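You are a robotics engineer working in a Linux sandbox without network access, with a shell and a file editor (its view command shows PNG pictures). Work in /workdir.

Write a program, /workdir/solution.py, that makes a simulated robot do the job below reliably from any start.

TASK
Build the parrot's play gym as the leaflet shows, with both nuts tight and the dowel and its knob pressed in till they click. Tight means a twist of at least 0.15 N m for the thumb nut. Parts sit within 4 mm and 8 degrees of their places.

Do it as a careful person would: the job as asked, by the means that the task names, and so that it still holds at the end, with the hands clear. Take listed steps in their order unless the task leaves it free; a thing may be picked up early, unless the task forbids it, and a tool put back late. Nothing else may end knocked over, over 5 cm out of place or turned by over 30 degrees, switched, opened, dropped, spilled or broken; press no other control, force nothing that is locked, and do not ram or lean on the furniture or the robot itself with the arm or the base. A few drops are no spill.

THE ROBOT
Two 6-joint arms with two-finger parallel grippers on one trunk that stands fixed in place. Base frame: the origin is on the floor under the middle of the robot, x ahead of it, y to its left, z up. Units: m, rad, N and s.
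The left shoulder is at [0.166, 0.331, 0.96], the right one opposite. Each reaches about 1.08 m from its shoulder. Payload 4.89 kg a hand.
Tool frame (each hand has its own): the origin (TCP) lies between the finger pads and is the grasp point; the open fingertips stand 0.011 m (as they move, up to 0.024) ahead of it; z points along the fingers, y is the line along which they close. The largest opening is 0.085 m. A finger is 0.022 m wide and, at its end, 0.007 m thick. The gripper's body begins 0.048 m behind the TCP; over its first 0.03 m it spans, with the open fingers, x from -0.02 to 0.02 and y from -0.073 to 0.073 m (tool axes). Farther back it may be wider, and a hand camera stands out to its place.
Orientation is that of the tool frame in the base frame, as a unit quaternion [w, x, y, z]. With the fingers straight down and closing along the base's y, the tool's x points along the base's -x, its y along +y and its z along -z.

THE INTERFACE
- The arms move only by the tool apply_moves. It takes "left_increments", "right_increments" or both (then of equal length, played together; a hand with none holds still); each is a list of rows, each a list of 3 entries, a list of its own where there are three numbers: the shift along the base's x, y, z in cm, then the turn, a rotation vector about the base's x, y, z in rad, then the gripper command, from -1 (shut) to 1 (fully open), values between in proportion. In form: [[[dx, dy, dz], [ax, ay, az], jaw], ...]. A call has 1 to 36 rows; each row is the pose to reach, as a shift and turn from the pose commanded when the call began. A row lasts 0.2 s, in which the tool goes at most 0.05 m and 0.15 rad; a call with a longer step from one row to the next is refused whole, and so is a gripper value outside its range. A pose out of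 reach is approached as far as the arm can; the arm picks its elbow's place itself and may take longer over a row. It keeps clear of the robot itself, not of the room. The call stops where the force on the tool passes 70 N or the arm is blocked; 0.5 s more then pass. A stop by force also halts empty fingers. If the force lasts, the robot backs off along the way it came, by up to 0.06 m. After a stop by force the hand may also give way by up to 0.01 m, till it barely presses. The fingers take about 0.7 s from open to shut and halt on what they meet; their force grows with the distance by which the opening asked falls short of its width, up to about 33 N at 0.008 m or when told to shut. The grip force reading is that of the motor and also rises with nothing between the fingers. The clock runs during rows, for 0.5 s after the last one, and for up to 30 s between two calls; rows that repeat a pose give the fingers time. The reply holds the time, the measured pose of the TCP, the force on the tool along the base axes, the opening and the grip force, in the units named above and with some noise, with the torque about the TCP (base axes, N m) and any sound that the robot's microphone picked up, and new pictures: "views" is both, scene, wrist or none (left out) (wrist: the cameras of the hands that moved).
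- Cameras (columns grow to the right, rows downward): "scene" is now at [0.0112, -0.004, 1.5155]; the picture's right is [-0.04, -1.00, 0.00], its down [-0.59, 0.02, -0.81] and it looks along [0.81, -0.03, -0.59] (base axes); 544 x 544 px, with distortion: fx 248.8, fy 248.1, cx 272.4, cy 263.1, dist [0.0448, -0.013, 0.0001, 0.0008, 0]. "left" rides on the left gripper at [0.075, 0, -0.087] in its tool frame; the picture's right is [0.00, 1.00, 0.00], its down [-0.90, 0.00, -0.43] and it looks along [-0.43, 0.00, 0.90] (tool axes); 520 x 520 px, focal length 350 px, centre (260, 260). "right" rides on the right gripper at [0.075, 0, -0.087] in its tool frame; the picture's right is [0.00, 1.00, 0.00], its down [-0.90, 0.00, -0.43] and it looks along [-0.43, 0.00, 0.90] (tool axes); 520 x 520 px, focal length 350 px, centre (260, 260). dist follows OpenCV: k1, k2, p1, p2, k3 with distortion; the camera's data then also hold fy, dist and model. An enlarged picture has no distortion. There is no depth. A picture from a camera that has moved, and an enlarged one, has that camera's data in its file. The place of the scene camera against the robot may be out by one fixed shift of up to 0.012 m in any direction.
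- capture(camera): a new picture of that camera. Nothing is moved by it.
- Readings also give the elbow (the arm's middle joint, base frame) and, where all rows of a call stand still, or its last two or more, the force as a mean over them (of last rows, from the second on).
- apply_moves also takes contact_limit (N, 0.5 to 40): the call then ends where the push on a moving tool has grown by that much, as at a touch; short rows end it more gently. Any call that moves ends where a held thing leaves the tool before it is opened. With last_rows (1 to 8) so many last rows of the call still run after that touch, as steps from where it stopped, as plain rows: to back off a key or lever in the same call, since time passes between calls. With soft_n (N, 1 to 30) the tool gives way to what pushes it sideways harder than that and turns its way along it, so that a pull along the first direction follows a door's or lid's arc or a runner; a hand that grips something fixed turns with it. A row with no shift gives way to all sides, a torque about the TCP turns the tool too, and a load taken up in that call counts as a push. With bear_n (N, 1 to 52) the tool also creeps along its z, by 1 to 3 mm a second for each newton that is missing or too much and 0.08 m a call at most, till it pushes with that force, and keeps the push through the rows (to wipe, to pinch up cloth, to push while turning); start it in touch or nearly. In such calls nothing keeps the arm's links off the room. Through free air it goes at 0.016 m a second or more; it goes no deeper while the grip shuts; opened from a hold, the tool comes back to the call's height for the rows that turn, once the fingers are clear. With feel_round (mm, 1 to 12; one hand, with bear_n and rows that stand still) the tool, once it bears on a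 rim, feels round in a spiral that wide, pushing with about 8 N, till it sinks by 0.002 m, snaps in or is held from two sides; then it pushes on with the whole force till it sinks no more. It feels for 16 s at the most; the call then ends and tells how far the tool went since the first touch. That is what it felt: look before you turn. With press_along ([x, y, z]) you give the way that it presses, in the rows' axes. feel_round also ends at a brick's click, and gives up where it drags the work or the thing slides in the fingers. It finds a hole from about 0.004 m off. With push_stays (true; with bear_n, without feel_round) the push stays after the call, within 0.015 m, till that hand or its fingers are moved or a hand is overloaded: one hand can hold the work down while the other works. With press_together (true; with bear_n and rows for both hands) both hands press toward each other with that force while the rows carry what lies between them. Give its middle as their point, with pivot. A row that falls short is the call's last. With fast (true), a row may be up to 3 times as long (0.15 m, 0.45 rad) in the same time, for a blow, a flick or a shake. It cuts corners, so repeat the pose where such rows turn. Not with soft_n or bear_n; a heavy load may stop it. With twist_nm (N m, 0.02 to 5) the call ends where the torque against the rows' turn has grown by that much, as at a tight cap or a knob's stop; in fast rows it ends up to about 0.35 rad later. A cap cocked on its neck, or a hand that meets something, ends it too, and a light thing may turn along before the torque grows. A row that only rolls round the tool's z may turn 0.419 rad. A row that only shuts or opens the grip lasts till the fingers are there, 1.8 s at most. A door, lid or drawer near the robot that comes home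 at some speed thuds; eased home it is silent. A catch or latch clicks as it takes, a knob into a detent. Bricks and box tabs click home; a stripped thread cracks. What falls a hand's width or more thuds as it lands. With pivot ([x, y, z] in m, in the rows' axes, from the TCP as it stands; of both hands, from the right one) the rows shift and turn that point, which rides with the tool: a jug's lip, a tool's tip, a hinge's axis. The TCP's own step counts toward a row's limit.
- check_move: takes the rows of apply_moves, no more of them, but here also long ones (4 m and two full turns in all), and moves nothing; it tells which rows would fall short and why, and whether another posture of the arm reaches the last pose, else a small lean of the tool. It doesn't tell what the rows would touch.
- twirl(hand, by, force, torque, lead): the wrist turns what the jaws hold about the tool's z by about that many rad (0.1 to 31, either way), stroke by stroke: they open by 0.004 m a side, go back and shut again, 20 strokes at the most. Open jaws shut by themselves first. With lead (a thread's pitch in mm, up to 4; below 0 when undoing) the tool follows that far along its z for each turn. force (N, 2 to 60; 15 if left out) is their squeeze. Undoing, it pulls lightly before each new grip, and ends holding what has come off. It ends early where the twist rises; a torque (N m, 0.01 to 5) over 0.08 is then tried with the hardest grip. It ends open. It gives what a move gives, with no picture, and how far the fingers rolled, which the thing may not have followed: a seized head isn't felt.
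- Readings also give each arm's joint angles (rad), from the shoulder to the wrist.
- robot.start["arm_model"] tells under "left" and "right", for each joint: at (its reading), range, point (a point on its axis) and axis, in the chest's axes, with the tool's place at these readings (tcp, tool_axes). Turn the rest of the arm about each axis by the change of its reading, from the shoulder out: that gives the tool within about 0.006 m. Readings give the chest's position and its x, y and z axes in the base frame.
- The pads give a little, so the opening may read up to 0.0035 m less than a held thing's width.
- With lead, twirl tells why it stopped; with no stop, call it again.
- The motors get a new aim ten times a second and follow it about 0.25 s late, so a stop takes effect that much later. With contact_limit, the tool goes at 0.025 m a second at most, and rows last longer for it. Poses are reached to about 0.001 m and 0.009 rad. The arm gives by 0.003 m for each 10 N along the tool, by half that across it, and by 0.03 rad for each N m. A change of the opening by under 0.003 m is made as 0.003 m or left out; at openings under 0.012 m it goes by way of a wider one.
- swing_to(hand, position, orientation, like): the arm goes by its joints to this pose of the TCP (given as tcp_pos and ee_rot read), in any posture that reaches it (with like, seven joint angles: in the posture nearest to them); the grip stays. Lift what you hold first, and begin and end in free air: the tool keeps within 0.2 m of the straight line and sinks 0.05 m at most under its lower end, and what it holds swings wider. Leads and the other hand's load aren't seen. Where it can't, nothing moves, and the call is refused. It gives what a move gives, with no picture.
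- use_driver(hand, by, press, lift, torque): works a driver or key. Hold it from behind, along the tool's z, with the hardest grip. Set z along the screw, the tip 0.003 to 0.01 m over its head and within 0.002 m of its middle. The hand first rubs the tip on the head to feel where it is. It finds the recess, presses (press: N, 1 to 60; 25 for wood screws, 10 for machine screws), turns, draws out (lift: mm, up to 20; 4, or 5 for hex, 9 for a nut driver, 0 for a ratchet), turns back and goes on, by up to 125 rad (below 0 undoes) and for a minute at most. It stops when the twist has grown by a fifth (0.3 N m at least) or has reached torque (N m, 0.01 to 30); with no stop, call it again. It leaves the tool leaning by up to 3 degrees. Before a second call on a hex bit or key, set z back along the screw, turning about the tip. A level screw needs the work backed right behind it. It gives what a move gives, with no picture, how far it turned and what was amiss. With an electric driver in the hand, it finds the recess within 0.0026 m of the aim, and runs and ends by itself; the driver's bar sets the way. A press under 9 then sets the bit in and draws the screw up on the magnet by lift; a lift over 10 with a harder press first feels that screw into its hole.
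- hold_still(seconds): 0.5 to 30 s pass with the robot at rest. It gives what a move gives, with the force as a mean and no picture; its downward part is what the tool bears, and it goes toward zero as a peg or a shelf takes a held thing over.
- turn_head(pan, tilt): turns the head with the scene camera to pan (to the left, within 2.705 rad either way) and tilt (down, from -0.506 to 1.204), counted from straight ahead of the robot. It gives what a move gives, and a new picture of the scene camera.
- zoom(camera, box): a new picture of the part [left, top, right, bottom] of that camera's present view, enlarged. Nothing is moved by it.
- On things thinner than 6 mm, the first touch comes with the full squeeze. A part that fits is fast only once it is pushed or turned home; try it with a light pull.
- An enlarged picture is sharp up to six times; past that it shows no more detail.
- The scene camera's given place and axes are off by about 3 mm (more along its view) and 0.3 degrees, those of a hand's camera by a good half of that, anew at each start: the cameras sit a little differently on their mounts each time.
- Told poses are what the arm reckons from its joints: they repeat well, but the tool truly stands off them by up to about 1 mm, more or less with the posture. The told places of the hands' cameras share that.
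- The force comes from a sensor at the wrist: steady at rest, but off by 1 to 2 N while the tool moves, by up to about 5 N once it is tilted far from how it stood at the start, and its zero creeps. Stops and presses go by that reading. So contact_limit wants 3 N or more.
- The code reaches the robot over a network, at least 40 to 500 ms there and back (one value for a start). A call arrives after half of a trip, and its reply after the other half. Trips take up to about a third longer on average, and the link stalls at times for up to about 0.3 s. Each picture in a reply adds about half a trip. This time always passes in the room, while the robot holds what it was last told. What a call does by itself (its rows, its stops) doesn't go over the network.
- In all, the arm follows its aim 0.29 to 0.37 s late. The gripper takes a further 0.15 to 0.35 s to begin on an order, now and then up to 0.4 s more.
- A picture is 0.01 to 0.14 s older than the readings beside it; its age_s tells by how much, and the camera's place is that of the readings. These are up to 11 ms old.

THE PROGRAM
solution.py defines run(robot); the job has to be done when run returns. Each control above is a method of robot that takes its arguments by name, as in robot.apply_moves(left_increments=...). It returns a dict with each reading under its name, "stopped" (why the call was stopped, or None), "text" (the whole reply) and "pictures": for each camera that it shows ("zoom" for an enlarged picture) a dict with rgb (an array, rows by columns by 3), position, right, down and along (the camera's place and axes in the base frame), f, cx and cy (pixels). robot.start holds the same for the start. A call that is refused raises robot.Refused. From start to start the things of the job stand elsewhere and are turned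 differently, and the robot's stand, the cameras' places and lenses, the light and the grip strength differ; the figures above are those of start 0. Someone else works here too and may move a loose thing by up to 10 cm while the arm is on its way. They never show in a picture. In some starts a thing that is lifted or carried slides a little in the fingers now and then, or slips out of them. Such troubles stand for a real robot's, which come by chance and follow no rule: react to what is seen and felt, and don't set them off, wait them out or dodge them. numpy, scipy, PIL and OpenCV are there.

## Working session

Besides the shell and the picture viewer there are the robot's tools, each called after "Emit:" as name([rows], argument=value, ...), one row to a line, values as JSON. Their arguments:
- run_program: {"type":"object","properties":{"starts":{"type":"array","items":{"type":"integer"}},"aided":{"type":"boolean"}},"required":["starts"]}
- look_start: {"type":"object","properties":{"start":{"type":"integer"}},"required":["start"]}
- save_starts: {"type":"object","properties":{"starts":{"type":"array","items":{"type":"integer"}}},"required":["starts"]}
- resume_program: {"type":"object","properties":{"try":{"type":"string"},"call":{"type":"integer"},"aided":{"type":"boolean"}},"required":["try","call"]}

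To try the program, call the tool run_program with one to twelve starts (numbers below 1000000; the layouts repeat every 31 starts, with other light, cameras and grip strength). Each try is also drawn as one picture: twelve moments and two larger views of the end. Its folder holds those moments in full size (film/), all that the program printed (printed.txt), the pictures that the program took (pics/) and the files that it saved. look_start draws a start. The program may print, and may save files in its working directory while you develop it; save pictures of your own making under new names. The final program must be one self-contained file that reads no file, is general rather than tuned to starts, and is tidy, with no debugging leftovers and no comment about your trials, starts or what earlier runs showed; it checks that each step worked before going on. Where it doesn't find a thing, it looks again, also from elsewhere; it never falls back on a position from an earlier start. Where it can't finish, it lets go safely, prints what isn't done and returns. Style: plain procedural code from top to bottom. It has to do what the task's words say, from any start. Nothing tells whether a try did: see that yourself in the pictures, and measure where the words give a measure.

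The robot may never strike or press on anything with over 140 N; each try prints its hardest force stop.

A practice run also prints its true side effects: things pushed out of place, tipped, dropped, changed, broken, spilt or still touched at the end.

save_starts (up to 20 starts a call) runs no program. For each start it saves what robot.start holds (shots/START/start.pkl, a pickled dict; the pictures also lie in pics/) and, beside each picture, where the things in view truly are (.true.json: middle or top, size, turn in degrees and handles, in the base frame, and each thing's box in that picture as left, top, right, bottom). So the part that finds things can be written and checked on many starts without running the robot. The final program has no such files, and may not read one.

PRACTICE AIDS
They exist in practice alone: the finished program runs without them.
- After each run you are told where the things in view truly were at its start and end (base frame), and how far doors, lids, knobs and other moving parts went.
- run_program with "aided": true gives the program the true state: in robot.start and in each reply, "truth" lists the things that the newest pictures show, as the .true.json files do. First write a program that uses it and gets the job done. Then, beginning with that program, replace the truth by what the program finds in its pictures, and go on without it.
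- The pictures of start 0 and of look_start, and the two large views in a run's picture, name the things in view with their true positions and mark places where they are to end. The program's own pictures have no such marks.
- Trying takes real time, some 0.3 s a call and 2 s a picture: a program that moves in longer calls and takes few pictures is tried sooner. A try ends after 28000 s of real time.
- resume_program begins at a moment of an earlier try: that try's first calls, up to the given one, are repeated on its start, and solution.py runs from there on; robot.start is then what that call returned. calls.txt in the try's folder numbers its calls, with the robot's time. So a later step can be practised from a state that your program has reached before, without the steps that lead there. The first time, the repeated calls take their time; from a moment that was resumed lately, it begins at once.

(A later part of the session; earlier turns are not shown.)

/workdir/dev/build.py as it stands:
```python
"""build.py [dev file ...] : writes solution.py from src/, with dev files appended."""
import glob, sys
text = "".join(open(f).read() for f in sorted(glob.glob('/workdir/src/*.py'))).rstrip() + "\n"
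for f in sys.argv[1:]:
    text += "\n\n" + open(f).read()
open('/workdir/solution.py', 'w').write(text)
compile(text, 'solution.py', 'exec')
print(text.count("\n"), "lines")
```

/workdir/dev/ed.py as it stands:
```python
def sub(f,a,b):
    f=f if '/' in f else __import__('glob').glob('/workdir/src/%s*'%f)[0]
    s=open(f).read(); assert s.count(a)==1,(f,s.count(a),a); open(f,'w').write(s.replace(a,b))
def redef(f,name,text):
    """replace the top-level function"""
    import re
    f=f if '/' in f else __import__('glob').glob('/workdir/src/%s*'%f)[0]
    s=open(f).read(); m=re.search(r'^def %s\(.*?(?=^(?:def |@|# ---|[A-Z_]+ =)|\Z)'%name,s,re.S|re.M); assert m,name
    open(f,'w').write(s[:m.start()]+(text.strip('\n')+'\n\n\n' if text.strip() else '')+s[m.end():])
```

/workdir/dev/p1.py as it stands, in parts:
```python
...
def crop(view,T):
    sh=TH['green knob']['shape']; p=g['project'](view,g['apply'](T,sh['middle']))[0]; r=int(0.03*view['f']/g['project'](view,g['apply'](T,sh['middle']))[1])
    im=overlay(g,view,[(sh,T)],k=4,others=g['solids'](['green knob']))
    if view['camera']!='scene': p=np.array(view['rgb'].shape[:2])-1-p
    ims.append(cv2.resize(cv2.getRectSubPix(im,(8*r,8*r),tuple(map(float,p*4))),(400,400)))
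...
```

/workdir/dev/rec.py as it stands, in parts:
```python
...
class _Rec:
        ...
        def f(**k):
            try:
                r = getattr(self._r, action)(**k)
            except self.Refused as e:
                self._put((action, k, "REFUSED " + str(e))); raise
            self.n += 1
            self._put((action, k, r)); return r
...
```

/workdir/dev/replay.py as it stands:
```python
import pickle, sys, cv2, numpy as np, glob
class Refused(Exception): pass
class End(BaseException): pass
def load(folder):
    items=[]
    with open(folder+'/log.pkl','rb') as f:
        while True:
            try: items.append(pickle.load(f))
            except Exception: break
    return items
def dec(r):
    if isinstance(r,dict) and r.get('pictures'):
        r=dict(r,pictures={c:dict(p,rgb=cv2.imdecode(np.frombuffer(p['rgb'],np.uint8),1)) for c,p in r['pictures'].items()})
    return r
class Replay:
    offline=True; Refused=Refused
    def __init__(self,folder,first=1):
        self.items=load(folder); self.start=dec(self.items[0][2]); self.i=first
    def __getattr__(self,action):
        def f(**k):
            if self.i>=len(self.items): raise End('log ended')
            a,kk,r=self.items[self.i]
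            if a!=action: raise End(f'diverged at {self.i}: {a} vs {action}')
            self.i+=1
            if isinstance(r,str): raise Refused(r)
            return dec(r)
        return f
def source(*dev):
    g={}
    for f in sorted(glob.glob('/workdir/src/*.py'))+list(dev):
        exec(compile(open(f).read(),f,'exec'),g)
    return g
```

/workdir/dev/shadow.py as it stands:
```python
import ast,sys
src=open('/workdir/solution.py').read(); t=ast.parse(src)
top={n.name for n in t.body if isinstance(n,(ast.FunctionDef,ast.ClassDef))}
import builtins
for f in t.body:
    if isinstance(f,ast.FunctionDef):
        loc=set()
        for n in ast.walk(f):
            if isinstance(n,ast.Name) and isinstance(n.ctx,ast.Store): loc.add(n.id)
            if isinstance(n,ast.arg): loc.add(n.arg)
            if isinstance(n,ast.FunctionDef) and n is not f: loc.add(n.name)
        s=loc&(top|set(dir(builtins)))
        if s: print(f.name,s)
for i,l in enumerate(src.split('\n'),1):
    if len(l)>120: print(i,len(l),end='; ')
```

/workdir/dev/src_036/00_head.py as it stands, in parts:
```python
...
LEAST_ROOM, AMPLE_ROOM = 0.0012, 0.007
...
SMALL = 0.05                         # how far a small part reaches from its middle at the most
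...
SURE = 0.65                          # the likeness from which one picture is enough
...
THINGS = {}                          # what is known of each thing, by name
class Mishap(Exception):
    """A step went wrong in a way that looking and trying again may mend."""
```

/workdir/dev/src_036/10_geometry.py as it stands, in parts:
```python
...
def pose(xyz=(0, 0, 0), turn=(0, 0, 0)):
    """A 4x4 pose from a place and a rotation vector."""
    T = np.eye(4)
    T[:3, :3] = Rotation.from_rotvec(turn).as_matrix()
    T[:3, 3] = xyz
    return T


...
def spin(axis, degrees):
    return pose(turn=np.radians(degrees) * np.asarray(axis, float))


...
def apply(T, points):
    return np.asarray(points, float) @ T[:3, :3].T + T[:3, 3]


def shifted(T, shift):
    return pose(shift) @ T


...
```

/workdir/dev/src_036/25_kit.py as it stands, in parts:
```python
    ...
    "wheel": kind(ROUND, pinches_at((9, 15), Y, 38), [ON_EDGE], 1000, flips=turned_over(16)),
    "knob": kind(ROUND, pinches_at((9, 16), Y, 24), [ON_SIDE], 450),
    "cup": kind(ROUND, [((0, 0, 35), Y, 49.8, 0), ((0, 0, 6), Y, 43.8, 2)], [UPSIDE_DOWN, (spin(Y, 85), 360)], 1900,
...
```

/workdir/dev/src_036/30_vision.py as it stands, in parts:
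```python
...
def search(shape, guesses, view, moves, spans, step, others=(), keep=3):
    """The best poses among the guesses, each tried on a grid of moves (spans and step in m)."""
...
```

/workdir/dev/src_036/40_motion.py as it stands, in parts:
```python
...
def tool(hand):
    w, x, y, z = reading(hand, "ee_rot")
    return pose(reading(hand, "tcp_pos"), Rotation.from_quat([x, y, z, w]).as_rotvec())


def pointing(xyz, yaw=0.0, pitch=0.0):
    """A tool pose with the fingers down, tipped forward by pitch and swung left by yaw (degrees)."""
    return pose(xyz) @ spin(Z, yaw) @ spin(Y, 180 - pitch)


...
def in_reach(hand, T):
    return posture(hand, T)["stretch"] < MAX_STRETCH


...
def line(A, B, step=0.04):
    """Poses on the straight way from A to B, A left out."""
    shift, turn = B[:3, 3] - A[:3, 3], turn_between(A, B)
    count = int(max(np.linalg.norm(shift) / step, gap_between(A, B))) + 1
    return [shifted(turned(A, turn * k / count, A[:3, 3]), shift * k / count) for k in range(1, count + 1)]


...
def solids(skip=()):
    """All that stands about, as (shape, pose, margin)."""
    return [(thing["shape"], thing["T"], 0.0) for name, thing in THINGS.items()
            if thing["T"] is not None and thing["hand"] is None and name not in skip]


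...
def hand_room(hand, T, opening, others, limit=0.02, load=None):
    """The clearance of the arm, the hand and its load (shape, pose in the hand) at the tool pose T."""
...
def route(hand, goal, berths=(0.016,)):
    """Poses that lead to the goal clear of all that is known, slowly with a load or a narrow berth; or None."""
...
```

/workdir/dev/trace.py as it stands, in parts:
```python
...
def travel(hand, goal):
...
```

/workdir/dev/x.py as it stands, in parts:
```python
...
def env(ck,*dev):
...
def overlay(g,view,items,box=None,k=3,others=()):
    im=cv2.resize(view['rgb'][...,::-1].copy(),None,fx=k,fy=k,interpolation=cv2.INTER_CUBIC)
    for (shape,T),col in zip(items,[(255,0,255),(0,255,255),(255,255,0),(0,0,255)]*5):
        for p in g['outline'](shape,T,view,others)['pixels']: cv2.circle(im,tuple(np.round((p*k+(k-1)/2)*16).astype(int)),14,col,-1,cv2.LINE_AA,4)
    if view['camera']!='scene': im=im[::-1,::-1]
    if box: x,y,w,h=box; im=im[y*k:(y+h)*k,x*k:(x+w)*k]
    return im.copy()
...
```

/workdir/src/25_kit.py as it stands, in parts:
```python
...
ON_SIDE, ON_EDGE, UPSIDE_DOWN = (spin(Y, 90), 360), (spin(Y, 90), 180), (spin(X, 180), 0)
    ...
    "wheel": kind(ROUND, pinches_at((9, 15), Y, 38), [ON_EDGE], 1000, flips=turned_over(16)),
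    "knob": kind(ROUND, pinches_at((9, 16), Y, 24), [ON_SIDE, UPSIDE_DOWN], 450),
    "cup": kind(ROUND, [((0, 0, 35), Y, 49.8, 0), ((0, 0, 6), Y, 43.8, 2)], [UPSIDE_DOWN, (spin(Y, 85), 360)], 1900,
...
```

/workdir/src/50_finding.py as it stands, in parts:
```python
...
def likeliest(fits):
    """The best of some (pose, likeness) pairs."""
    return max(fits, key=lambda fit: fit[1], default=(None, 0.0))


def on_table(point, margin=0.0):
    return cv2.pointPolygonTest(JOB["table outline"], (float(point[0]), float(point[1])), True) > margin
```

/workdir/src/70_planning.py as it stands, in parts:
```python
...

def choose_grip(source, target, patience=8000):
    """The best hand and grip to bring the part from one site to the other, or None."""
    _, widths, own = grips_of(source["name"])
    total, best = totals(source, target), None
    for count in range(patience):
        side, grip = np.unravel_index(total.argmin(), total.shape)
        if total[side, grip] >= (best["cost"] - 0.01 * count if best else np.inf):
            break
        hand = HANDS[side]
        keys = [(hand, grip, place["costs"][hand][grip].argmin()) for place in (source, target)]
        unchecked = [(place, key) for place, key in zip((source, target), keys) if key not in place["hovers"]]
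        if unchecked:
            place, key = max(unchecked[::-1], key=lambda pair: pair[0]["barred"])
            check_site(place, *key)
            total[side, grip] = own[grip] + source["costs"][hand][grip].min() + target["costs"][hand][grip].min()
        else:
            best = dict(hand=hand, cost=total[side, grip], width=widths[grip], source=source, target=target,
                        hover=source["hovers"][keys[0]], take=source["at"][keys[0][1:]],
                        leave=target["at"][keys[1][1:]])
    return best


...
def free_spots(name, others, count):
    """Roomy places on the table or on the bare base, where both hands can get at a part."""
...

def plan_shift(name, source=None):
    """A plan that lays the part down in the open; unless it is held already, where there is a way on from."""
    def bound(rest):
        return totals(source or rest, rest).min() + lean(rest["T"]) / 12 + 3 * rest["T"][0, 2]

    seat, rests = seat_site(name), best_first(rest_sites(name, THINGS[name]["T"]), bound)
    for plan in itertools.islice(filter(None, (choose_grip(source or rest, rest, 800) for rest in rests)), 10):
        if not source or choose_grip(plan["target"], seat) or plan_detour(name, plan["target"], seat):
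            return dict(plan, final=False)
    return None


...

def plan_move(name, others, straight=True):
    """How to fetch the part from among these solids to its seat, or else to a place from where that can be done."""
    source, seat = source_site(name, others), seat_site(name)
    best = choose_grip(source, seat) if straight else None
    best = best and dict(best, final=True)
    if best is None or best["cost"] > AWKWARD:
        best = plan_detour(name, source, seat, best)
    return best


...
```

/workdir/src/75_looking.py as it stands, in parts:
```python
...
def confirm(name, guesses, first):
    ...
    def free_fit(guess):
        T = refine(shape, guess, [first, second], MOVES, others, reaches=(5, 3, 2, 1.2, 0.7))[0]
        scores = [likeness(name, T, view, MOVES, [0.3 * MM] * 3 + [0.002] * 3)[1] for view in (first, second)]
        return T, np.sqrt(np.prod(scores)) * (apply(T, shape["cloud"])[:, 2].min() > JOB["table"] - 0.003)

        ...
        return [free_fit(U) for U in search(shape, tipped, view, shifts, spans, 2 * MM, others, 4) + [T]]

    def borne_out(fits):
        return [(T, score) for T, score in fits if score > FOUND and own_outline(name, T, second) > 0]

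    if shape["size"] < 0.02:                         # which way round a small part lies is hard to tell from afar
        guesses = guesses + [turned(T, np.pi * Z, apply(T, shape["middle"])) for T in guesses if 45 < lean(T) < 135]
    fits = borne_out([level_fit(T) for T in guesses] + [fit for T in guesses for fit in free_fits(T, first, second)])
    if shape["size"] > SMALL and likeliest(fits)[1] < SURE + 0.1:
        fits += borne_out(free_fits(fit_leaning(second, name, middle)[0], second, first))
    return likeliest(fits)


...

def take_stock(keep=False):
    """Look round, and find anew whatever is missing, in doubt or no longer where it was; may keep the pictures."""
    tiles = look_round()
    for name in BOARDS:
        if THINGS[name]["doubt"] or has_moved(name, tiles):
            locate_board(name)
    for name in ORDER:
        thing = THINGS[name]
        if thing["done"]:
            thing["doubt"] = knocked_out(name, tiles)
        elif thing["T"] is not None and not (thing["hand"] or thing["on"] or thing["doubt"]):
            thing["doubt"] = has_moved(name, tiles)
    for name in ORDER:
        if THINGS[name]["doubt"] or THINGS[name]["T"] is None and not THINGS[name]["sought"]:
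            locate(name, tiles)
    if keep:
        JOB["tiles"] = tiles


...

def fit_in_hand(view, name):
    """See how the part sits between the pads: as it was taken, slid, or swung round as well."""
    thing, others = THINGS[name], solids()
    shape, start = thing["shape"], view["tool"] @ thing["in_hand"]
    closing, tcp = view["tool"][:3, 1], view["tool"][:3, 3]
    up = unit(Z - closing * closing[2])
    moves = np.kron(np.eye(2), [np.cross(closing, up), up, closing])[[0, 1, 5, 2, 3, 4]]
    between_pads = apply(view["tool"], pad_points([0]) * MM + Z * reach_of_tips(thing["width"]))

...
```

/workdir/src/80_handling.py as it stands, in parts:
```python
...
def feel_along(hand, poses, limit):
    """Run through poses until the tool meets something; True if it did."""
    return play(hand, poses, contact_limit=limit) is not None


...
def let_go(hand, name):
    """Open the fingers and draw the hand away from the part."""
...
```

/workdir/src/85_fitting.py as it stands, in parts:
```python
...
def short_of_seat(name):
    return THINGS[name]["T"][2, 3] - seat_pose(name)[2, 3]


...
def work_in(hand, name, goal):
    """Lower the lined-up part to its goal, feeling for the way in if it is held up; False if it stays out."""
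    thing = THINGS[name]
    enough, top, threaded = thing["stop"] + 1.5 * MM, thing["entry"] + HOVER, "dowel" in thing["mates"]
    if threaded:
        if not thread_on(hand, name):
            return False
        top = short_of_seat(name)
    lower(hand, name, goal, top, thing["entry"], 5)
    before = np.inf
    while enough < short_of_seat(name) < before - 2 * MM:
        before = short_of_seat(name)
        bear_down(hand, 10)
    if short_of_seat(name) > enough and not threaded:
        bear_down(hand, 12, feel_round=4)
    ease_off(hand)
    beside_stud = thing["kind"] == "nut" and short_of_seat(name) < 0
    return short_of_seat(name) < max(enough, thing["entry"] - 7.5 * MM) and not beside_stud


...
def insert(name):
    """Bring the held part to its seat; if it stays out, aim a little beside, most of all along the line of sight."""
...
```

View /workdir/dev/a.png

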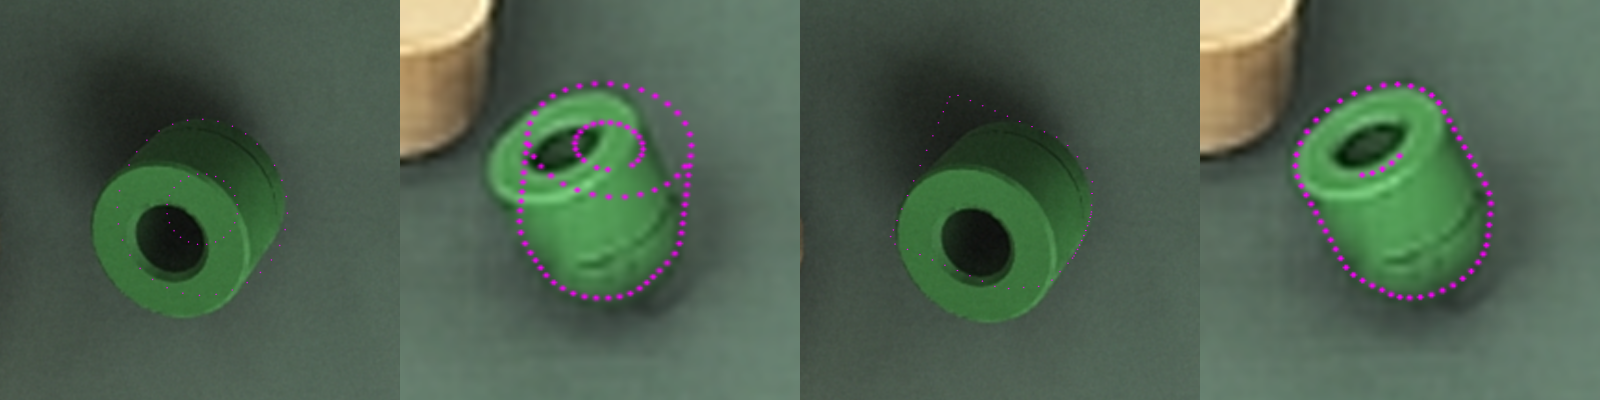

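```bash
cd /workdir; python - <<'EOF'
import sys; sys.path.insert(0,'dev')
from ed import *
sub('25','''[ON_SIDE, UPSIDE_DOWN], 450),''','''[ON_SIDE], 450),''')
sub('75','''    if shape["size"] > SMALL and likeliest(fits)[1] < SURE + 0.1:
''','''    if THINGS[name]["kind"] == "knob":               # it can come to rest anywhere on its dome
        fits += borne_out(free_fit(pose(middle) @ spin(Z, yaw) @ spin(Y, tip) @ pose(-shape["middle"]))
                          for tip in (110, 135, 160) for yaw in range(0, 360, 30))
    if shape["size"] > SMALL and likeliest(fits)[1] < SURE + 0.1:
''')
sub('85','''    if short_of_seat(name) > enough and not threaded:
''','''    if short_of_seat(name) > enough and not threaded and thing["kind"] != "nut":
''')
EOF
grep -H -E "confirm.*" runs/0[23]*_start*/trace.txt -A1 | grep "locate green knob" | cut -c1-120
cat > dev/p5.py <<'EOF'
from x import *
import time
ims=[]
for ck in sys.argv[1:]:
    g=env(ck); TH=g['THINGS']; cf=g['confirm']; la=g['look_at']
    def spy2(*a,**k):
        v=la(*a,**k); spy2.v=v; return v
    def spy(name,guesses,first):
        t=time.time(); r=cf(name,guesses,first)
        if name!='green knob': return r
        print(ck,'%.0fs'%(time.time()-t),[(g['_m'](name,f[0]),round(float(f[1]),2)) for f in sorted(g['_LAST']['fits'],key=lambda f:-f[1])[:4]])
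        sh=TH[name]['shape']; col=[]
        for view in (spy2.v,first):
            p,d=g['project'](view,g['apply'](r[0],sh['middle'])); rr=int(0.025*view['f']/d)
            im=overlay(g,view,[(sh,r[0])],k=2,others=g['solids'](['green knob']))
            if view['camera']!='scene': p=np.array(view['rgb'].shape[:2])-1-p
            col.append(cv2.resize(cv2.getRectSubPix(im,(4*rr,4*rr),tuple(map(float,p*2))),(260,260),interpolation=cv2.INTER_CUBIC))
        ims.append(np.vstack(col)); raise SystemExit
    g['look_at']=spy2; g['confirm']=spy; g['_say']=lambda *a:None
    try: g['take_stock']()
    except SystemExit: pass
    except Exception as e: print(ck,repr(e)[:100])
cv2.imwrite('dev/a.png',np.hstack(ims))
EOF
OMP_NUM_THREADS=1 python dev/p5.py runs/039_start112/ck/547.pkl runs/039_start112/ck/590.pkl 2>&1 | tail
```

```text
runs/024_start13/trace.txt-[1015 2556s]  locate green knob True (749 -46 752 y168 l90) None true?
runs/024_start13/trace.txt-[1032 2611s]  locate green knob True (748 -47 752 y76 l90) None true?
runs/026_start45/trace.txt-[541 1300s]  locate green knob True (706 -10 752 y0 l0) None true?
runs/027_start53/trace.txt-[69 199s]  locate green knob True (941 -313 754 y9 l0) None true?
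runs/031_start77/trace.txt-[35 100s]  locate green knob True (881 -200 753 y-7 l0) None true?
runs/039_start112/trace.txt-[553 1494s]  locate green knob True (768 -127 751 y-168 l90) None true?
runs/039_start112/trace.txt-[596 1622s]  locate green knob True (714 -118 750 y-155 l108) None true?
runs/039_start112/ck/547.pkl 5s [('(767 -127 752 y62 l152)', 0.94), ('(767 -127 752 y32 l153)', 0.92), ('(767 -127 752 y56 l153)', 0.92), ('(767 -127 752 y90 l153)', 0.92)]
runs/039_start112/ck/590.pkl 6s [('(714 -118 750 y-155 l108)', 0.95), ('(714 -118 750 y170 l107)', 0.95), ('(714 -118 750 y97 l108)', 0.95), ('(714 -118 750 y146 l108)', 0.94)]
```

View /workdir/dev/a.png

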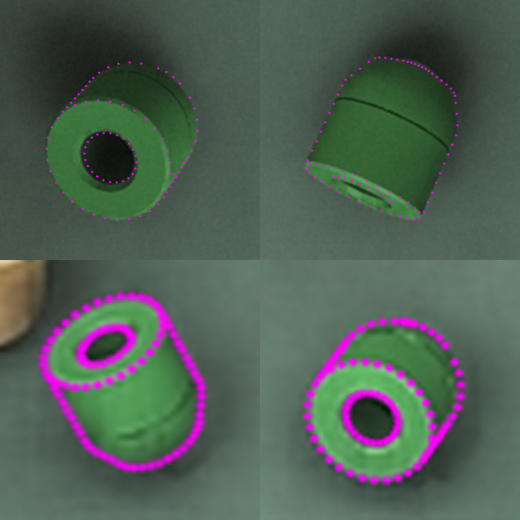

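```bash
cd /workdir; cat > dev/p1.py <<'EOF'
from x import *
import re,time
g=env('runs/039_start112/ck/547.pkl'); TH=g['THINGS']; it=g['it']
g['take_stock']()
for yaw in range(0,360,45):
    sh=TH['green knob']['shape']; T0=TH['green knob']['T']; TH['green knob']['T']=g['turned'](T0,np.radians(45)*g['Z'],g['apply'](T0,sh['middle']))
    g['plan_move']('green knob',g['solids'](['green knob']))
g=env('runs/039_start112/ck/547.pkl'); TH=g['THINGS']
exec(re.search(r'^def confirm\(.*?(?=^def )',open('dev/src_036/75_looking.py').read(),re.S|re.M).group(0),g)
fm=g['fit_in_hand']
def spy(view,name):
    t=time.time(); s=view['tool']@TH[name]['in_hand']; fm(view,name); T=TH[name]['T']
    print(name,g['_d'](s,T),[round(float(f[1]),2) for f in g['_LAST']['fits']],time.time()-t)
    cv2.imwrite('dev/a.png',overlay(g,view,[(TH[name]['shape'],s),(TH[name]['shape'],T)],k=2,others=g['solids']())[250:600,370:670])
g['fit_in_hand']=spy; g['_say']=lambda *a:None
g['take_stock']()
try: g['advance']('green knob',1)
except Exception as e: print(repr(e))
g['_say']=print
seat=g['seat_site']('green knob'); print(g['choose_grip'](seat,seat) is not None); g['plan_shift']('green knob')
EOF
OMP_NUM_THREADS=1 python dev/p1.py 2>&1 | cut -c1-190 | tail -14
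```

```text
[553 1494s]  locate green knob True (767 -127 752 y62 l152) None true?
[553 1494s]  stock
[553 1494s] plan green knob right c6.9 t19 a57 over s0.585 -> t50 a30 undr s0.478 STAGE(663.7 -6.5 751.2 y30.0 l90.0) grip [-18.  -0.  -1.] (1s)
[553 1494s] plan green knob right c6.8 t25 a-160 over s0.775 -> t40 a30 undr s0.485 STAGE(663.7 -6.5 751.2 y30.0 l90.0) grip [-16.   0.  -4.] (1s)
[553 1494s] plan green knob right c6.4 t22 a-143 over s0.764 -> t40 a30 undr s0.493 STAGE(663.7 -6.5 751.2 y30.0 l90.0) grip [-18.  -0.   3.] (1s)
[553 1494s] plan green knob right c6.6 t23 a-128 over s0.755 -> t40 a30 undr s0.485 STAGE(663.7 -6.5 751.2 y30.0 l90.0) grip [-16.   0.  -4.] (1s)
[553 1494s] plan green knob left c6.8 t38 a-10 undr s0.664 -> t30 a90 over s0.724 STAGE(675.0 -13.0 751.2 y90.0 l90.0) grip [-18.   0.  -1.] (1s)
[553 1494s] plan green knob left c6.5 t44 a10 undr s0.694 -> t20 a90 over s0.694 STAGE(675.0 -13.0 751.2 y90.0 l90.0) grip [-18.   0.   2.] (1s)
[553 1494s] plan green knob right c6.4 t43 a14 undr s0.510 -> t20 a-90 over s0.694 STAGE(675.0 13.0 751.2 y-90.0 l90.0) grip [-18.   0.   2.] (1s)
[553 1494s] plan green knob right c6.6 t43 a59 undr s0.531 -> t20 a-90 over s0.694 STAGE(675.0 13.0 751.2 y-90.0 l90.0) grip [-18.   0.   2.] (1s)
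green knob d(-13.5 3.1 6.3 | 16.7 82.1 0.1) [0.15, 0.5, 0.32, 0.4, 0.66] 2.113821268081665
Mishap('the green knob has shifted too far in the fingers')
False
plan SHIFT green knob None
```

View /workdir/dev/a.png

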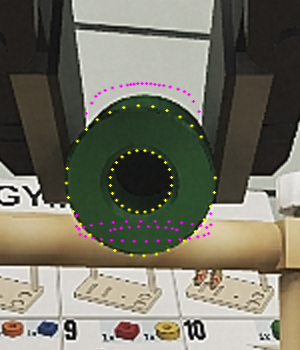

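```bash
cd /workdir; python - <<'EOF'
import sys; sys.path.insert(0,'dev')
from ed import *
redef('80','set_down_as_held','''
def set_down_as_held(name):
    """Lower the held part onto a free spot, if it can be just as it hangs, and let it topple if it will."""
    thing, hand = THINGS[name], THINGS[name]["hand"]
    spots = sorted(free_spots(name, solids(), 20), key=lambda spot: not on_table(spot, 1.5 * thing["shape"]["size"]))
    for stance, spot in itertools.product([tool(hand), pointing(0 * X, 0, 25), pointing(0 * X)], spots):
        cloud = apply(stance @ thing["in_hand"], thing["shape"]["cloud"])
        down = shifted(stance, spot - [*cloud[:, :2].mean(0), cloud[:, 2].min()])
        over = shifted(down, 0.03 * Z)
        if (in_reach(hand, over) and hand_room(hand, down, thing["width"], [], LEAST_ROOM) >= LEAST_ROOM
                and route(hand, over, (0.016, 0.008))):
            travel(hand, over)
            feel_along(hand, line(over, shifted(down, -0.005 * Z), 0.003), 4)
            let_go(hand, name)
            thing["doubt"] = True
            return
    raise Mishap(f"there is no place to lay the {name} down")
''')
EOF
cat >> dev/p1.py <<'EOF'
def tv(hand,T): print('travel',g['_desc'](hand,T),T[:3,3].round(3)); raise SystemExit
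g['travel']=tv
t=time.time()
try: g['set_down_as_held']('green knob')
finally: print(time.time()-t)
EOF
OMP_NUM_THREADS=1 python dev/p1.py 2>&1 | cut -c1-190 | tail -3; sed -n 200,340p src/70_planning.py | grep -v '^$'
```

```text
plan SHIFT green knob None
travel t25 a0 undr s0.554 [ 0.671 -0.     0.804]
0.14561939239501953
def best_first(places, bound):
    """The most promising of the sites in turn, going by a bound on their cost that rises as grips are ruled out."""
    places = list(places)
    for _ in range(min(30, len(places))):
        place = places.pop(np.argmin([bound(place) for place in places]))
        if bound(place) == np.inf:
            return
        yield place
def plan_detour(name, source, seat, best=None):
    """A plan that lays the part down where a better grip can be had, if that beats the best so far."""
    def bound(rest):
        return totals(source, rest).min() + totals(rest, seat).min()
    for rest in best_first(rest_sites(name, source["T"]), bound):
        if best and bound(rest) >= best["cost"] - (not best["final"]):
            break
        first = choose_grip(source, rest, 800)
        second = first and choose_grip(rest, seat, 800)
        if second and (best is None or first["cost"] + second["cost"] < best["cost"]):
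            best = dict(first, final=False, cost=first["cost"] + second["cost"])
    return best
def plan_shift(name, source=None):
    """A plan that lays the part down in the open; unless it is held already, where there is a way on from."""
    def bound(rest):
        return totals(source or rest, rest).min() + lean(rest["T"]) / 12 + 3 * rest["T"][0, 2]
    seat, rests = seat_site(name), best_first(rest_sites(name, THINGS[name]["T"]), bound)
    for plan in itertools.islice(filter(None, (choose_grip(source or rest, rest, 800) for rest in rests)), 10):
        if not source or choose_grip(plan["target"], seat) or plan_detour(name, plan["target"], seat):
            return dict(plan, final=False)
    return None
def seat_site(name):
    """The part's seat as a site; a nut's grip has to leave the arm a good swing clockwise."""
    seat = site(name, seat_pose(name), THINGS[name]["entry"] + HOVER, foreseen(name, meanwhile=False))
    for costs in seat["costs"].values() if THINGS[name]["kind"] == "nut" else ():
        ahead = np.cumprod([np.roll(costs < np.inf, k, axis=1) for k in range(8)], axis=0).sum(0)
        costs[:] = np.where(ahead > 3, costs + 0.25 * (8 - ahead), np.inf)
    return seat
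def source_site(name, others):
    thing = THINGS[name]
    return site(name, thing["T"], thing["entry"] + HOVER if thing["on"] else LIFT_OFF, others)
def plan_move(name, others, straight=True):
    """How to fetch the part from among these solids to its seat, or else to a place from where that can be done."""
    source, seat = source_site(name, others), seat_site(name)
    best = choose_grip(source, seat) if straight else None
    best = best and dict(best, final=True)
    if best is None or best["cost"] > AWKWARD:
        best = plan_detour(name, source, seat, best)
    return best
def plan_askew(name):
    """A plan that brings a loose part into the open although the fingers have little room or can't get square to it."""
    thing, others = THINGS[name], solids([name])
    for skew in () if thing["on"] else (0, 15, -15, 30, -30, 40, -40, 50, -50):
        source = site(name, thing["T"], LIFT_OFF, others, skew, FINGER_GAP if skew else 0.004)
        free = not skew or all(room(thing["shape"], shifted(T, Z * 3 * MM), others, MM) >= MM
                               for T in line(thing["T"], source["gripped"]))
        plan = free and choose_grip(source, source, 800) and plan_shift(name, source)
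        if plan:
            return plan
    return None
def loose_near(name, distance):
    """The other loose parts that lie within a distance of this one, the nearest first."""
    thing = THINGS[name]
    apart = {part: room(thing["shape"], thing["T"], [(THINGS[part]["shape"], THINGS[part]["T"], 0.0)], distance)
             for part in ORDER if part != name and THINGS[part]["T"] is not None and not THINGS[part]["on"]}
    return [part for part in sorted(apart, key=apart.get) if apart[part] < distance]
def plan_clearing(name):
    """A plan that lays a loose neighbour down elsewhere, if it is such neighbours that bar the way; or None."""
    near = loose_near(name, 0.06)
    source = source_site(name, solids([name, *near]))
    for part in near if near and choose_grip(source, source, 800) else ():
        plan = plan_shift(part, source_site(part, solids([part])))
        if plan:
            return plan
    return None
def fingertip_presses(name):
    """Hands and tool poses with the shut fingertips just over the part's top and room to come down; the best first."""
    thing, others = THINGS[name], solids([name])
    shape, part = thing["shape"], [(thing["shape"], thing["T"], 0.0)]
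    skin, inner = apply(thing["T"], shape["skin"]), apply(thing["T"], (shape["skin"] + shape["cores"]) / 2)
    found = []
    for x, y, _ in inner[np.unique(np.round(inner[:, :2] / 0.012), axis=0, return_index=True)[1]]:
        top = np.array([x, y, skin[np.linalg.norm(skin[:, :2] - [x, y], axis=1) < 0.011, 2].max(initial=0.0) + 0.003])
        off_middle = np.linalg.norm((top - apply(thing["T"], shape["middle"]))[:2])
        for yaw, pitch in itertools.product(range(-180, 180, 30), (0, 20, 40, 55)):
            T = pointing(top, yaw, pitch) @ pose([-0.009 * (pitch > 0), 0, -reach_of_tips(0.0)])
            found += [(pose_costs(hand, T, LIFT_OFF) + off_middle / 0.015, hand, T) for hand in HANDS]
    return [(hand, T) for cost, hand, T in sorted(found, key=lambda press: press[0])[:1500] if cost < np.inf
            and all(hand_room(hand, shifted(T, Z * height), 0.0, near, LEAST_ROOM) >= LEAST_ROOM
                    for height, near in ((-0.004, others), (0.0, part), (LIFT_OFF, others)))]
def plan_drag(name):
    """A hand, a pose from which it presses on a loose part, and a shift that draws the part into the open; or None."""
    thing, others = THINGS[name], solids([name])
    shape, start = thing["shape"], thing["T"]
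    fixed = solids([part for part in ORDER if not THINGS[part]["on"]])
    skin = apply(start, shape["skin"][::1 + len(shape["skin"]) // 60])
    rolls = len(KINDS[thing["kind"]]["turns"]) == ROUND and 45 < lean(start) < 135
    length = unit(start[:3, 2] * [1, 1, 0]) if rolls else X
    rings = lathe([(distance, 0) for distance in (0.018, 0.04, 0.07, 0.1)], 24)
    shifts = rings[(np.abs(rings[:, 1]) < 0.019) | (not rolls)] @ [length, np.cross(Z, length), Z]
    def burden(shift):
        return (0.1 * np.linalg.norm(shift) + 0.3 * max(0.8, from_shoulders(skin + shift).mean())
                - np.minimum(elbow_room(skin + shift, others), 0.03).mean())
    worst, presses = burden(0 * X) - 0.002, fingertip_presses(name)
    for value, *shift in sorted((burden(shift), *shift) for shift in shifts):
        path = line(start, shifted(start, shift), 0.005)
        if value < worst and all(room(shape, shifted(T, Z * 0.004), fixed, MM) > -MM for T in path):
            for hand, at in presses[:150]:
                if all(in_reach(hand, T)
                       and hand_room(hand, shifted(T, -0.004 * Z), 0.0, others, LEAST_ROOM) >= LEAST_ROOM
                       for T in line(at, shifted(at, shift), 0.008)[::-1]):
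                    return hand, at, np.array(shift)
    return None
```

```bash
cd /workdir; python - <<'EOF'
import json
skip=["right post","left post","perch","left nut","right nut","right ladder side","left ladder side","red rung","yellow rung","green rung","blue rung","blue block","orange wheel","purple hexagon","yellow wheel","red block"]
json.dump(dict(skip=skip,drop={"knob":1.0,"cup":0.7},seed=5),open('dev/cfg.json','w'))
EOF
python dev/build.py >/dev/null; python dev/shadow.py; python dev/unused.py; python dev/build.py dev/rec.py dev/trace.py dev/t_steps.py
```

```text
unused {'run'}
long lines []
2865 lines
```

Emit:
run_program(starts=[112,114,126,127,128,129], aided=true)

```text
start 112: the program ran to its end; ended at 796 s after 284 calls; force stops 0; side effects: none; picture: runs/040_start112/film.png
truly, at the start (base frame, m): play gym base middle [0.879, 0.053, 0.752], turned -86.0 degrees; perch post middle [0.87, 0.42, 0.841], turned -90.0 degrees; perch post middle [0.945, 0.42, 0.841], turned -90.0 degrees; long perch middle [0.708, 0.001, 0.749], turned -82.0 degrees; ladder side middle [0.905, 0.364, 0.814], turned -90.0 degrees; ladder side middle [0.906, 0.31, 0.814], turned -90.0 degrees; red rung middle [0.669, 0.306, 0.749], turned -89.0 degrees; yellow rung middle [0.749, 0.308, 0.749], turned -87.0 degrees; green rung middle [0.697, 0.417, 0.749], turned 6.0 degrees; blue rung middle [0.762, 0.557, 0.749], turned 74.0 degrees; blue chew block middle [0.974, -0.154, 0.749], turned 51.0 degrees; orange chew wheel middle [0.696, -0.392, 0.748], turned -31.0 degrees; purple chew block middle [1.062, -0.234, 0.749], turned -149.0 degrees; yellow chew wheel middle [0.795, -0.261, 0.748], turned 178.0 degrees; red chew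 block middle [0.764, -0.386, 0.749], turned 57.0 degrees; feed cup middle [0.956, -0.247, 0.758], turned 114.0 degrees
truly, at the end (base frame, m): play gym base middle [0.878, 0.053, 0.752], turned -86.0 degrees; perch post middle [0.87, 0.42, 0.841], turned -90.0 degrees; perch post middle [0.945, 0.42, 0.841], turned -90.0 degrees; long perch middle [0.708, 0.001, 0.749], turned -82.0 degrees; ladder side middle [0.905, 0.364, 0.814], turned -90.0 degrees; ladder side middle [0.906, 0.31, 0.814], turned -90.0 degrees; red rung middle [0.669, 0.306, 0.749], turned -89.0 degrees; yellow rung middle [0.749, 0.308, 0.749], turned -87.0 degrees; green rung middle [0.697, 0.417, 0.749], turned 6.0 degrees; blue rung middle [0.762, 0.557, 0.749], turned 74.0 degrees; blue chew block middle [0.974, -0.154, 0.749], turned 51.0 degrees; orange chew wheel middle [0.696, -0.392, 0.748], turned -31.0 degrees; purple chew block middle [1.062, -0.234, 0.749], turned -149.0 degrees; yellow chew wheel middle [0.795, -0.261, 0.748], turned 178.0 degrees; red chew block middle [0.764, -0.386, 0.749], turned 57.0 degrees; feed cup middle [0.824, -0.069, 0.774], turned 57.0 degrees
the green knob has slipped out of the fingers
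the green knob has shifted too far in the fingers
the back cup has slipped out of the fingers
the back cup is not where it was
the back cup is not where it was
the back cup is not where it was
the back cup is not where it was
the back cup is not where it was
the back cup is not where it was
the back cup is not where it was
gave up back cup
the front cup has slipped out of the fingers
The play gym is built.

start 114: the program ran to its end; ended at 488 s after 215 calls; force stops 0; side effects: none; picture: runs/040_start114/film.png
truly, at the start (base frame, m): play gym base middle [0.848, 0.133, 0.752], turned -98.0 degrees; perch post middle [0.887, 0.499, 0.841], turned -93.0 degrees; perch post middle [0.962, 0.496, 0.841], turned -93.0 degrees; long perch middle [0.695, 0.15, 0.749], turned -90.0 degrees; ladder side middle [0.919, 0.442, 0.814], turned -93.0 degrees; ladder side middle [0.916, 0.388, 0.814], turned -93.0 degrees; red rung middle [0.696, 0.367, 0.749], turned -40.0 degrees; yellow rung middle [0.904, 0.628, 0.749], turned 3.0 degrees; green rung middle [0.805, 0.456, 0.749], turned -85.0 degrees; blue rung middle [0.751, 0.59, 0.749], turned 113.0 degrees; blue chew block middle [1.057, -0.218, 0.749], turned 73.0 degrees; orange chew wheel middle [0.753, -0.178, 0.748], turned -161.0 degrees; purple chew block middle [0.9, -0.363, 0.749], turned 122.0 degrees; yellow chew wheel middle [1.014, 0.041, 0.748], turned -13.0 degrees; red chew block middle [1.0, -0.126, 0.749], turned -48.0 degrees; feed cup middle [0.961, -0.208, 0.758], turned -19.0 degrees
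truly, at the end (base frame, m): play gym base middle [0.848, 0.133, 0.752], turned -98.0 degrees; perch post middle [0.887, 0.499, 0.841], turned -93.0 degrees; perch post middle [0.962, 0.496, 0.841], turned -93.0 degrees; long perch middle [0.695, 0.15, 0.749], turned -90.0 degrees; ladder side middle [0.919, 0.442, 0.814], turned -93.0 degrees; ladder side middle [0.916, 0.388, 0.814], turned -93.0 degrees; red rung middle [0.696, 0.367, 0.749], turned -40.0 degrees; yellow rung middle [0.904, 0.628, 0.749], turned 3.0 degrees; green rung middle [0.805, 0.456, 0.749], turned -85.0 degrees; blue rung middle [0.751, 0.59, 0.749], turned 113.0 degrees; blue chew block middle [1.057, -0.218, 0.749], turned 73.0 degrees; orange chew wheel middle [0.753, -0.178, 0.748], turned -161.0 degrees; purple chew block middle [0.9, -0.363, 0.749], turned 122.0 degrees; yellow chew wheel middle [0.701, -0.126, 0.748], turned -26.0 degrees; red chew block middle [1.0, -0.126, 0.749], turned -48.0 degrees; feed cup middle [0.837, 0.016, 0.774], turned -13.0 degrees
the green knob has slipped out of the fingers
the front cup has slipped out of the fingers
The play gym is built.

start 126: the program ran to its end; ended at 1001 s after 423 calls; force stops 0; side effects: none; picture: runs/040_start126/film.png
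truly, at the start (base frame, m): play gym base middle [0.878, -0.036, 0.752], turned -97.0 degrees; perch post middle [0.911, 0.339, 0.841], turned -98.0 degrees; perch post middle [0.985, 0.328, 0.841], turned -98.0 degrees; long perch middle [0.658, -0.034, 0.749], turned -97.0 degrees; ladder side middle [0.938, 0.279, 0.814], turned -98.0 degrees; ladder side middle [0.93, 0.225, 0.814], turned -98.0 degrees; red rung middle [0.676, 0.149, 0.749], turned -6.0 degrees; yellow rung middle [0.771, 0.385, 0.749], turned -176.0 degrees; green rung middle [0.72, 0.211, 0.749], turned -19.0 degrees; blue rung middle [0.713, 0.267, 0.749], turned 179.0 degrees; blue chew block middle [0.836, -0.405, 0.749], turned -176.0 degrees; orange chew wheel middle [0.813, -0.306, 0.748], turned -88.0 degrees; purple chew block middle [0.662, -0.437, 0.749], turned 13.0 degrees; yellow chew wheel middle [0.701, -0.246, 0.748], turned 147.0 degrees; red chew block middle [0.652, -0.31, 0.749], turned -40.0 degrees; feed cup middle [0.952, -0.275, 0.758], turned 119.0 degrees
truly, at the end (base frame, m): play gym base middle [0.879, -0.036, 0.752], turned -97.0 degrees; perch post middle [0.911, 0.339, 0.841], turned -98.0 degrees; perch post middle [0.985, 0.328, 0.841], turned -98.0 degrees; long perch middle [0.658, -0.034, 0.749], turned -97.0 degrees; ladder side middle [0.938, 0.279, 0.814], turned -98.0 degrees; ladder side middle [0.93, 0.225, 0.814], turned -98.0 degrees; red rung middle [0.676, 0.149, 0.749], turned -6.0 degrees; yellow rung middle [0.771, 0.385, 0.749], turned -176.0 degrees; green rung middle [0.72, 0.211, 0.749], turned -19.0 degrees; blue rung middle [0.713, 0.267, 0.749], turned 179.0 degrees; blue chew block middle [0.836, -0.405, 0.749], turned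 -176.0 degrees; orange chew wheel middle [0.813, -0.306, 0.748], turned -88.0 degrees; purple chew block middle [0.662, -0.437, 0.749], turned 13.0 degrees; yellow chew wheel middle [0.701, -0.246, 0.748], turned 147.0 degrees; red chew block middle [0.652, -0.31, 0.749], turned -40.0 degrees; feed cup middle [0.87, -0.154, 0.774], turned 126.0 degrees
the green knob has slipped out of the fingers
the green knob is not where it was
the green knob is not where it was
the green knob is not where it was
the green knob is not where it was
the green knob is not where it was
the green knob is not where it was
the green knob is not where it was
gave up green knob
the front cup cannot be lined up
the front cup cannot be lined up
the front cup cannot be lined up
the front cup cannot be lined up
the front cup cannot be lined up
the front cup cannot be lined up
the front cup cannot be lined up
the front cup cannot be lined up
gave up front cup
The play gym is built.

start 127: the program ran to its end; ended at 504 s after 227 calls; force stops 0; side effects: none; picture: runs/040_start127/film.png
truly, at the start (base frame, m): play gym base middle [0.884, 0.118, 0.752], turned -94.0 degrees; perch post middle [0.865, 0.478, 0.841], turned -90.0 degrees; perch post middle [0.94, 0.478, 0.841], turned -90.0 degrees; long perch middle [0.734, 0.125, 0.749], turned -88.0 degrees; ladder side middle [0.9, 0.422, 0.814], turned -90.0 degrees; ladder side middle [0.9, 0.368, 0.814], turned -90.0 degrees; red rung middle [0.794, 0.422, 0.749], turned -89.0 degrees; yellow rung middle [0.651, 0.249, 0.749], turned -78.0 degrees; green rung middle [0.709, 0.496, 0.749], turned 94.0 degrees; blue rung middle [0.972, 0.577, 0.749], turned -175.0 degrees; blue chew block middle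 [0.692, -0.274, 0.749], turned 67.0 degrees; orange chew wheel middle [0.794, -0.254, 0.748], turned 154.0 degrees; purple chew block middle [0.913, -0.359, 0.749], turned 151.0 degrees; yellow chew wheel middle [0.657, -0.148, 0.748], turned -100.0 degrees; red chew block middle [0.64, 0.028, 0.749], turned 63.0 degrees; feed cup middle [0.816, -0.159, 0.758], turned 34.0 degrees
truly, at the end (base frame, m): play gym base middle [0.884, 0.118, 0.752], turned -94.0 degrees; perch post middle [0.865, 0.478, 0.841], turned -90.0 degrees; perch post middle [0.94, 0.478, 0.841], turned -90.0 degrees; long perch middle [0.734, 0.125, 0.749], turned -88.0 degrees; ladder side middle [0.9, 0.422, 0.814], turned -90.0 degrees; ladder side middle [0.9, 0.368, 0.814], turned -90.0 degrees; red rung middle [0.794, 0.422, 0.749], turned -89.0 degrees; yellow rung middle [0.651, 0.249, 0.749], turned -78.0 degrees; green rung middle [0.709, 0.496, 0.749], turned 94.0 degrees; blue rung middle [0.972, 0.577, 0.749], turned -175.0 degrees; blue chew block middle [0.692, -0.274, 0.749], turned 67.0 degrees; orange chew wheel middle [0.794, -0.254, 0.748], turned 154.0 degrees; purple chew block middle [0.913, -0.359, 0.749], turned 151.0 degrees; yellow chew wheel middle [0.657, -0.148, 0.748], turned -100.0 degrees; red chew block middle [0.64, 0.028, 0.749], turned 63.0 degrees; feed cup middle [0.814, 0.005, 0.774], turned -153.0 degrees
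the green knob has slipped out of the fingers
the back cup has slipped out of the fingers
the front cup has slipped out of the fingers
The play gym is built.

start 128: the program ran to its end; ended at 488 s after 227 calls; force stops 0; side effects: none; picture: runs/040_start128/film.png
truly, at the start (base frame, m): play gym base middle [0.861, 0.086, 0.752], turned -81.0 degrees; perch post middle [0.861, 0.464, 0.841], turned -100.0 degrees; perch post middle [0.935, 0.451, 0.841], turned -100.0 degrees; long perch middle [0.692, 0.164, 0.749], turned -89.0 degrees; ladder side middle [0.886, 0.403, 0.814], turned -100.0 degrees; ladder side middle [0.877, 0.349, 0.814], turned -100.0 degrees; red rung middle [0.645, 0.376, 0.749], turned -96.0 degrees; yellow rung middle [0.745, 0.383, 0.749], turned -81.0 degrees; green rung middle [0.719, 0.491, 0.749], turned 6.0 degrees; blue rung middle [0.744, 0.581, 0.749], turned 165.0 degrees; blue chew block middle [0.846, -0.129, 0.749], turned 1.0 degrees; orange chew wheel middle [0.648, -0.305, 0.748], turned 78.0 degrees; purple chew block middle [0.764, -0.402, 0.749], turned -16.0 degrees; yellow chew wheel middle [0.662, -0.123, 0.748], turned -123.0 degrees; red chew block middle [1.089, -0.324, 0.749], turned -42.0 degrees; feed cup middle [1.063, -0.133, 0.758], turned 20.0 degrees
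truly, at the end (base frame, m): play gym base middle [0.843, 0.078, 0.752], turned -80.0 degrees; perch post middle [0.861, 0.464, 0.841], turned -100.0 degrees; perch post middle [0.935, 0.451, 0.841], turned -100.0 degrees; long perch middle [0.692, 0.164, 0.749], turned -89.0 degrees; ladder side middle [0.886, 0.403, 0.814], turned -100.0 degrees; ladder side middle [0.877, 0.349, 0.814], turned -100.0 degrees; red rung middle [0.645, 0.376, 0.749], turned -96.0 degrees; yellow rung middle [0.745, 0.383, 0.749], turned -81.0 degrees; green rung middle [0.719, 0.491, 0.749], turned 6.0 degrees; blue rung middle [0.744, 0.581, 0.749], turned 165.0 degrees; blue chew block middle [0.846, -0.129, 0.749], turned 1.0 degrees; orange chew wheel middle [0.648, -0.305, 0.748], turned 78.0 degrees; purple chew block middle [0.764, -0.402, 0.749], turned -16.0 degrees; yellow chew wheel middle [0.662, -0.123, 0.748], turned -123.0 degrees; red chew block middle [1.089, -0.324, 0.749], turned -42.0 degrees; feed cup middle [0.801, -0.048, 0.774], turned -38.0 degrees
the green knob has slipped out of the fingers
the front cup has slipped out of the fingers
The play gym is built.

start 129: the program ran to its end; ended at 537 s after 241 calls; force stops 0; side effects: none; picture: runs/040_start129/film.png
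truly, at the start (base frame, m): play gym base middle [0.823, -0.026, 0.752], turned -90.0 degrees; perch post middle [0.914, 0.342, 0.841], turned -102.0 degrees; perch post middle [0.987, 0.326, 0.841], turned -102.0 degrees; long perch middle [0.686, -0.059, 0.749], turned -91.0 degrees; ladder side middle [0.936, 0.28, 0.814], turned -102.0 degrees; ladder side middle [0.924, 0.227, 0.814], turned -102.0 degrees; red rung middle [0.67, 0.415, 0.749], turned 12.0 degrees; yellow rung middle [0.629, 0.065, 0.749], turned -96.0 degrees; green rung middle [0.639, 0.263, 0.749], turned -81.0 degrees; blue rung middle [0.761, 0.329, 0.749], turned -7.0 degrees; blue chew block middle [0.791, -0.487, 0.749], turned 91.0 degrees; orange chew wheel middle [0.76, -0.36, 0.748], turned -138.0 degrees; purple chew block middle [0.731, -0.497, 0.749], turned 117.0 degrees; yellow chew wheel middle [0.733, -0.575, 0.748], turned 152.0 degrees; red chew block middle [0.956, -0.367, 0.749], turned 28.0 degrees; feed cup middle [0.87, -0.245, 0.758], turned 7.0 degrees
truly, at the end (base frame, m): play gym base middle [0.822, -0.026, 0.752], turned -90.0 degrees; perch post middle [0.914, 0.342, 0.841], turned -102.0 degrees; perch post middle [0.987, 0.326, 0.841], turned -102.0 degrees; long perch middle [0.686, -0.059, 0.749], turned -91.0 degrees; ladder side middle [0.936, 0.28, 0.814], turned -102.0 degrees; ladder side middle [0.924, 0.227, 0.814], turned -102.0 degrees; red rung middle [0.67, 0.415, 0.749], turned 12.0 degrees; yellow rung middle [0.629, 0.065, 0.749], turned -96.0 degrees; green rung middle [0.639, 0.263, 0.749], turned -81.0 degrees; blue rung middle [0.761, 0.329, 0.749], turned -7.0 degrees; blue chew block middle [0.791, -0.487, 0.749], turned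 91.0 degrees; orange chew wheel middle [0.76, -0.36, 0.748], turned -138.0 degrees; purple chew block middle [0.731, -0.497, 0.749], turned 117.0 degrees; yellow chew wheel middle [0.733, -0.575, 0.748], turned 152.0 degrees; red chew block middle [0.956, -0.367, 0.749], turned 28.0 degrees; feed cup middle [0.761, -0.144, 0.774], turned 10.0 degrees
the green knob has slipped out of the fingers
the back cup has slipped out of the fingers
the front cup has slipped out of the fingers
the front cup has slipped out of the fingers
The play gym is built.
```

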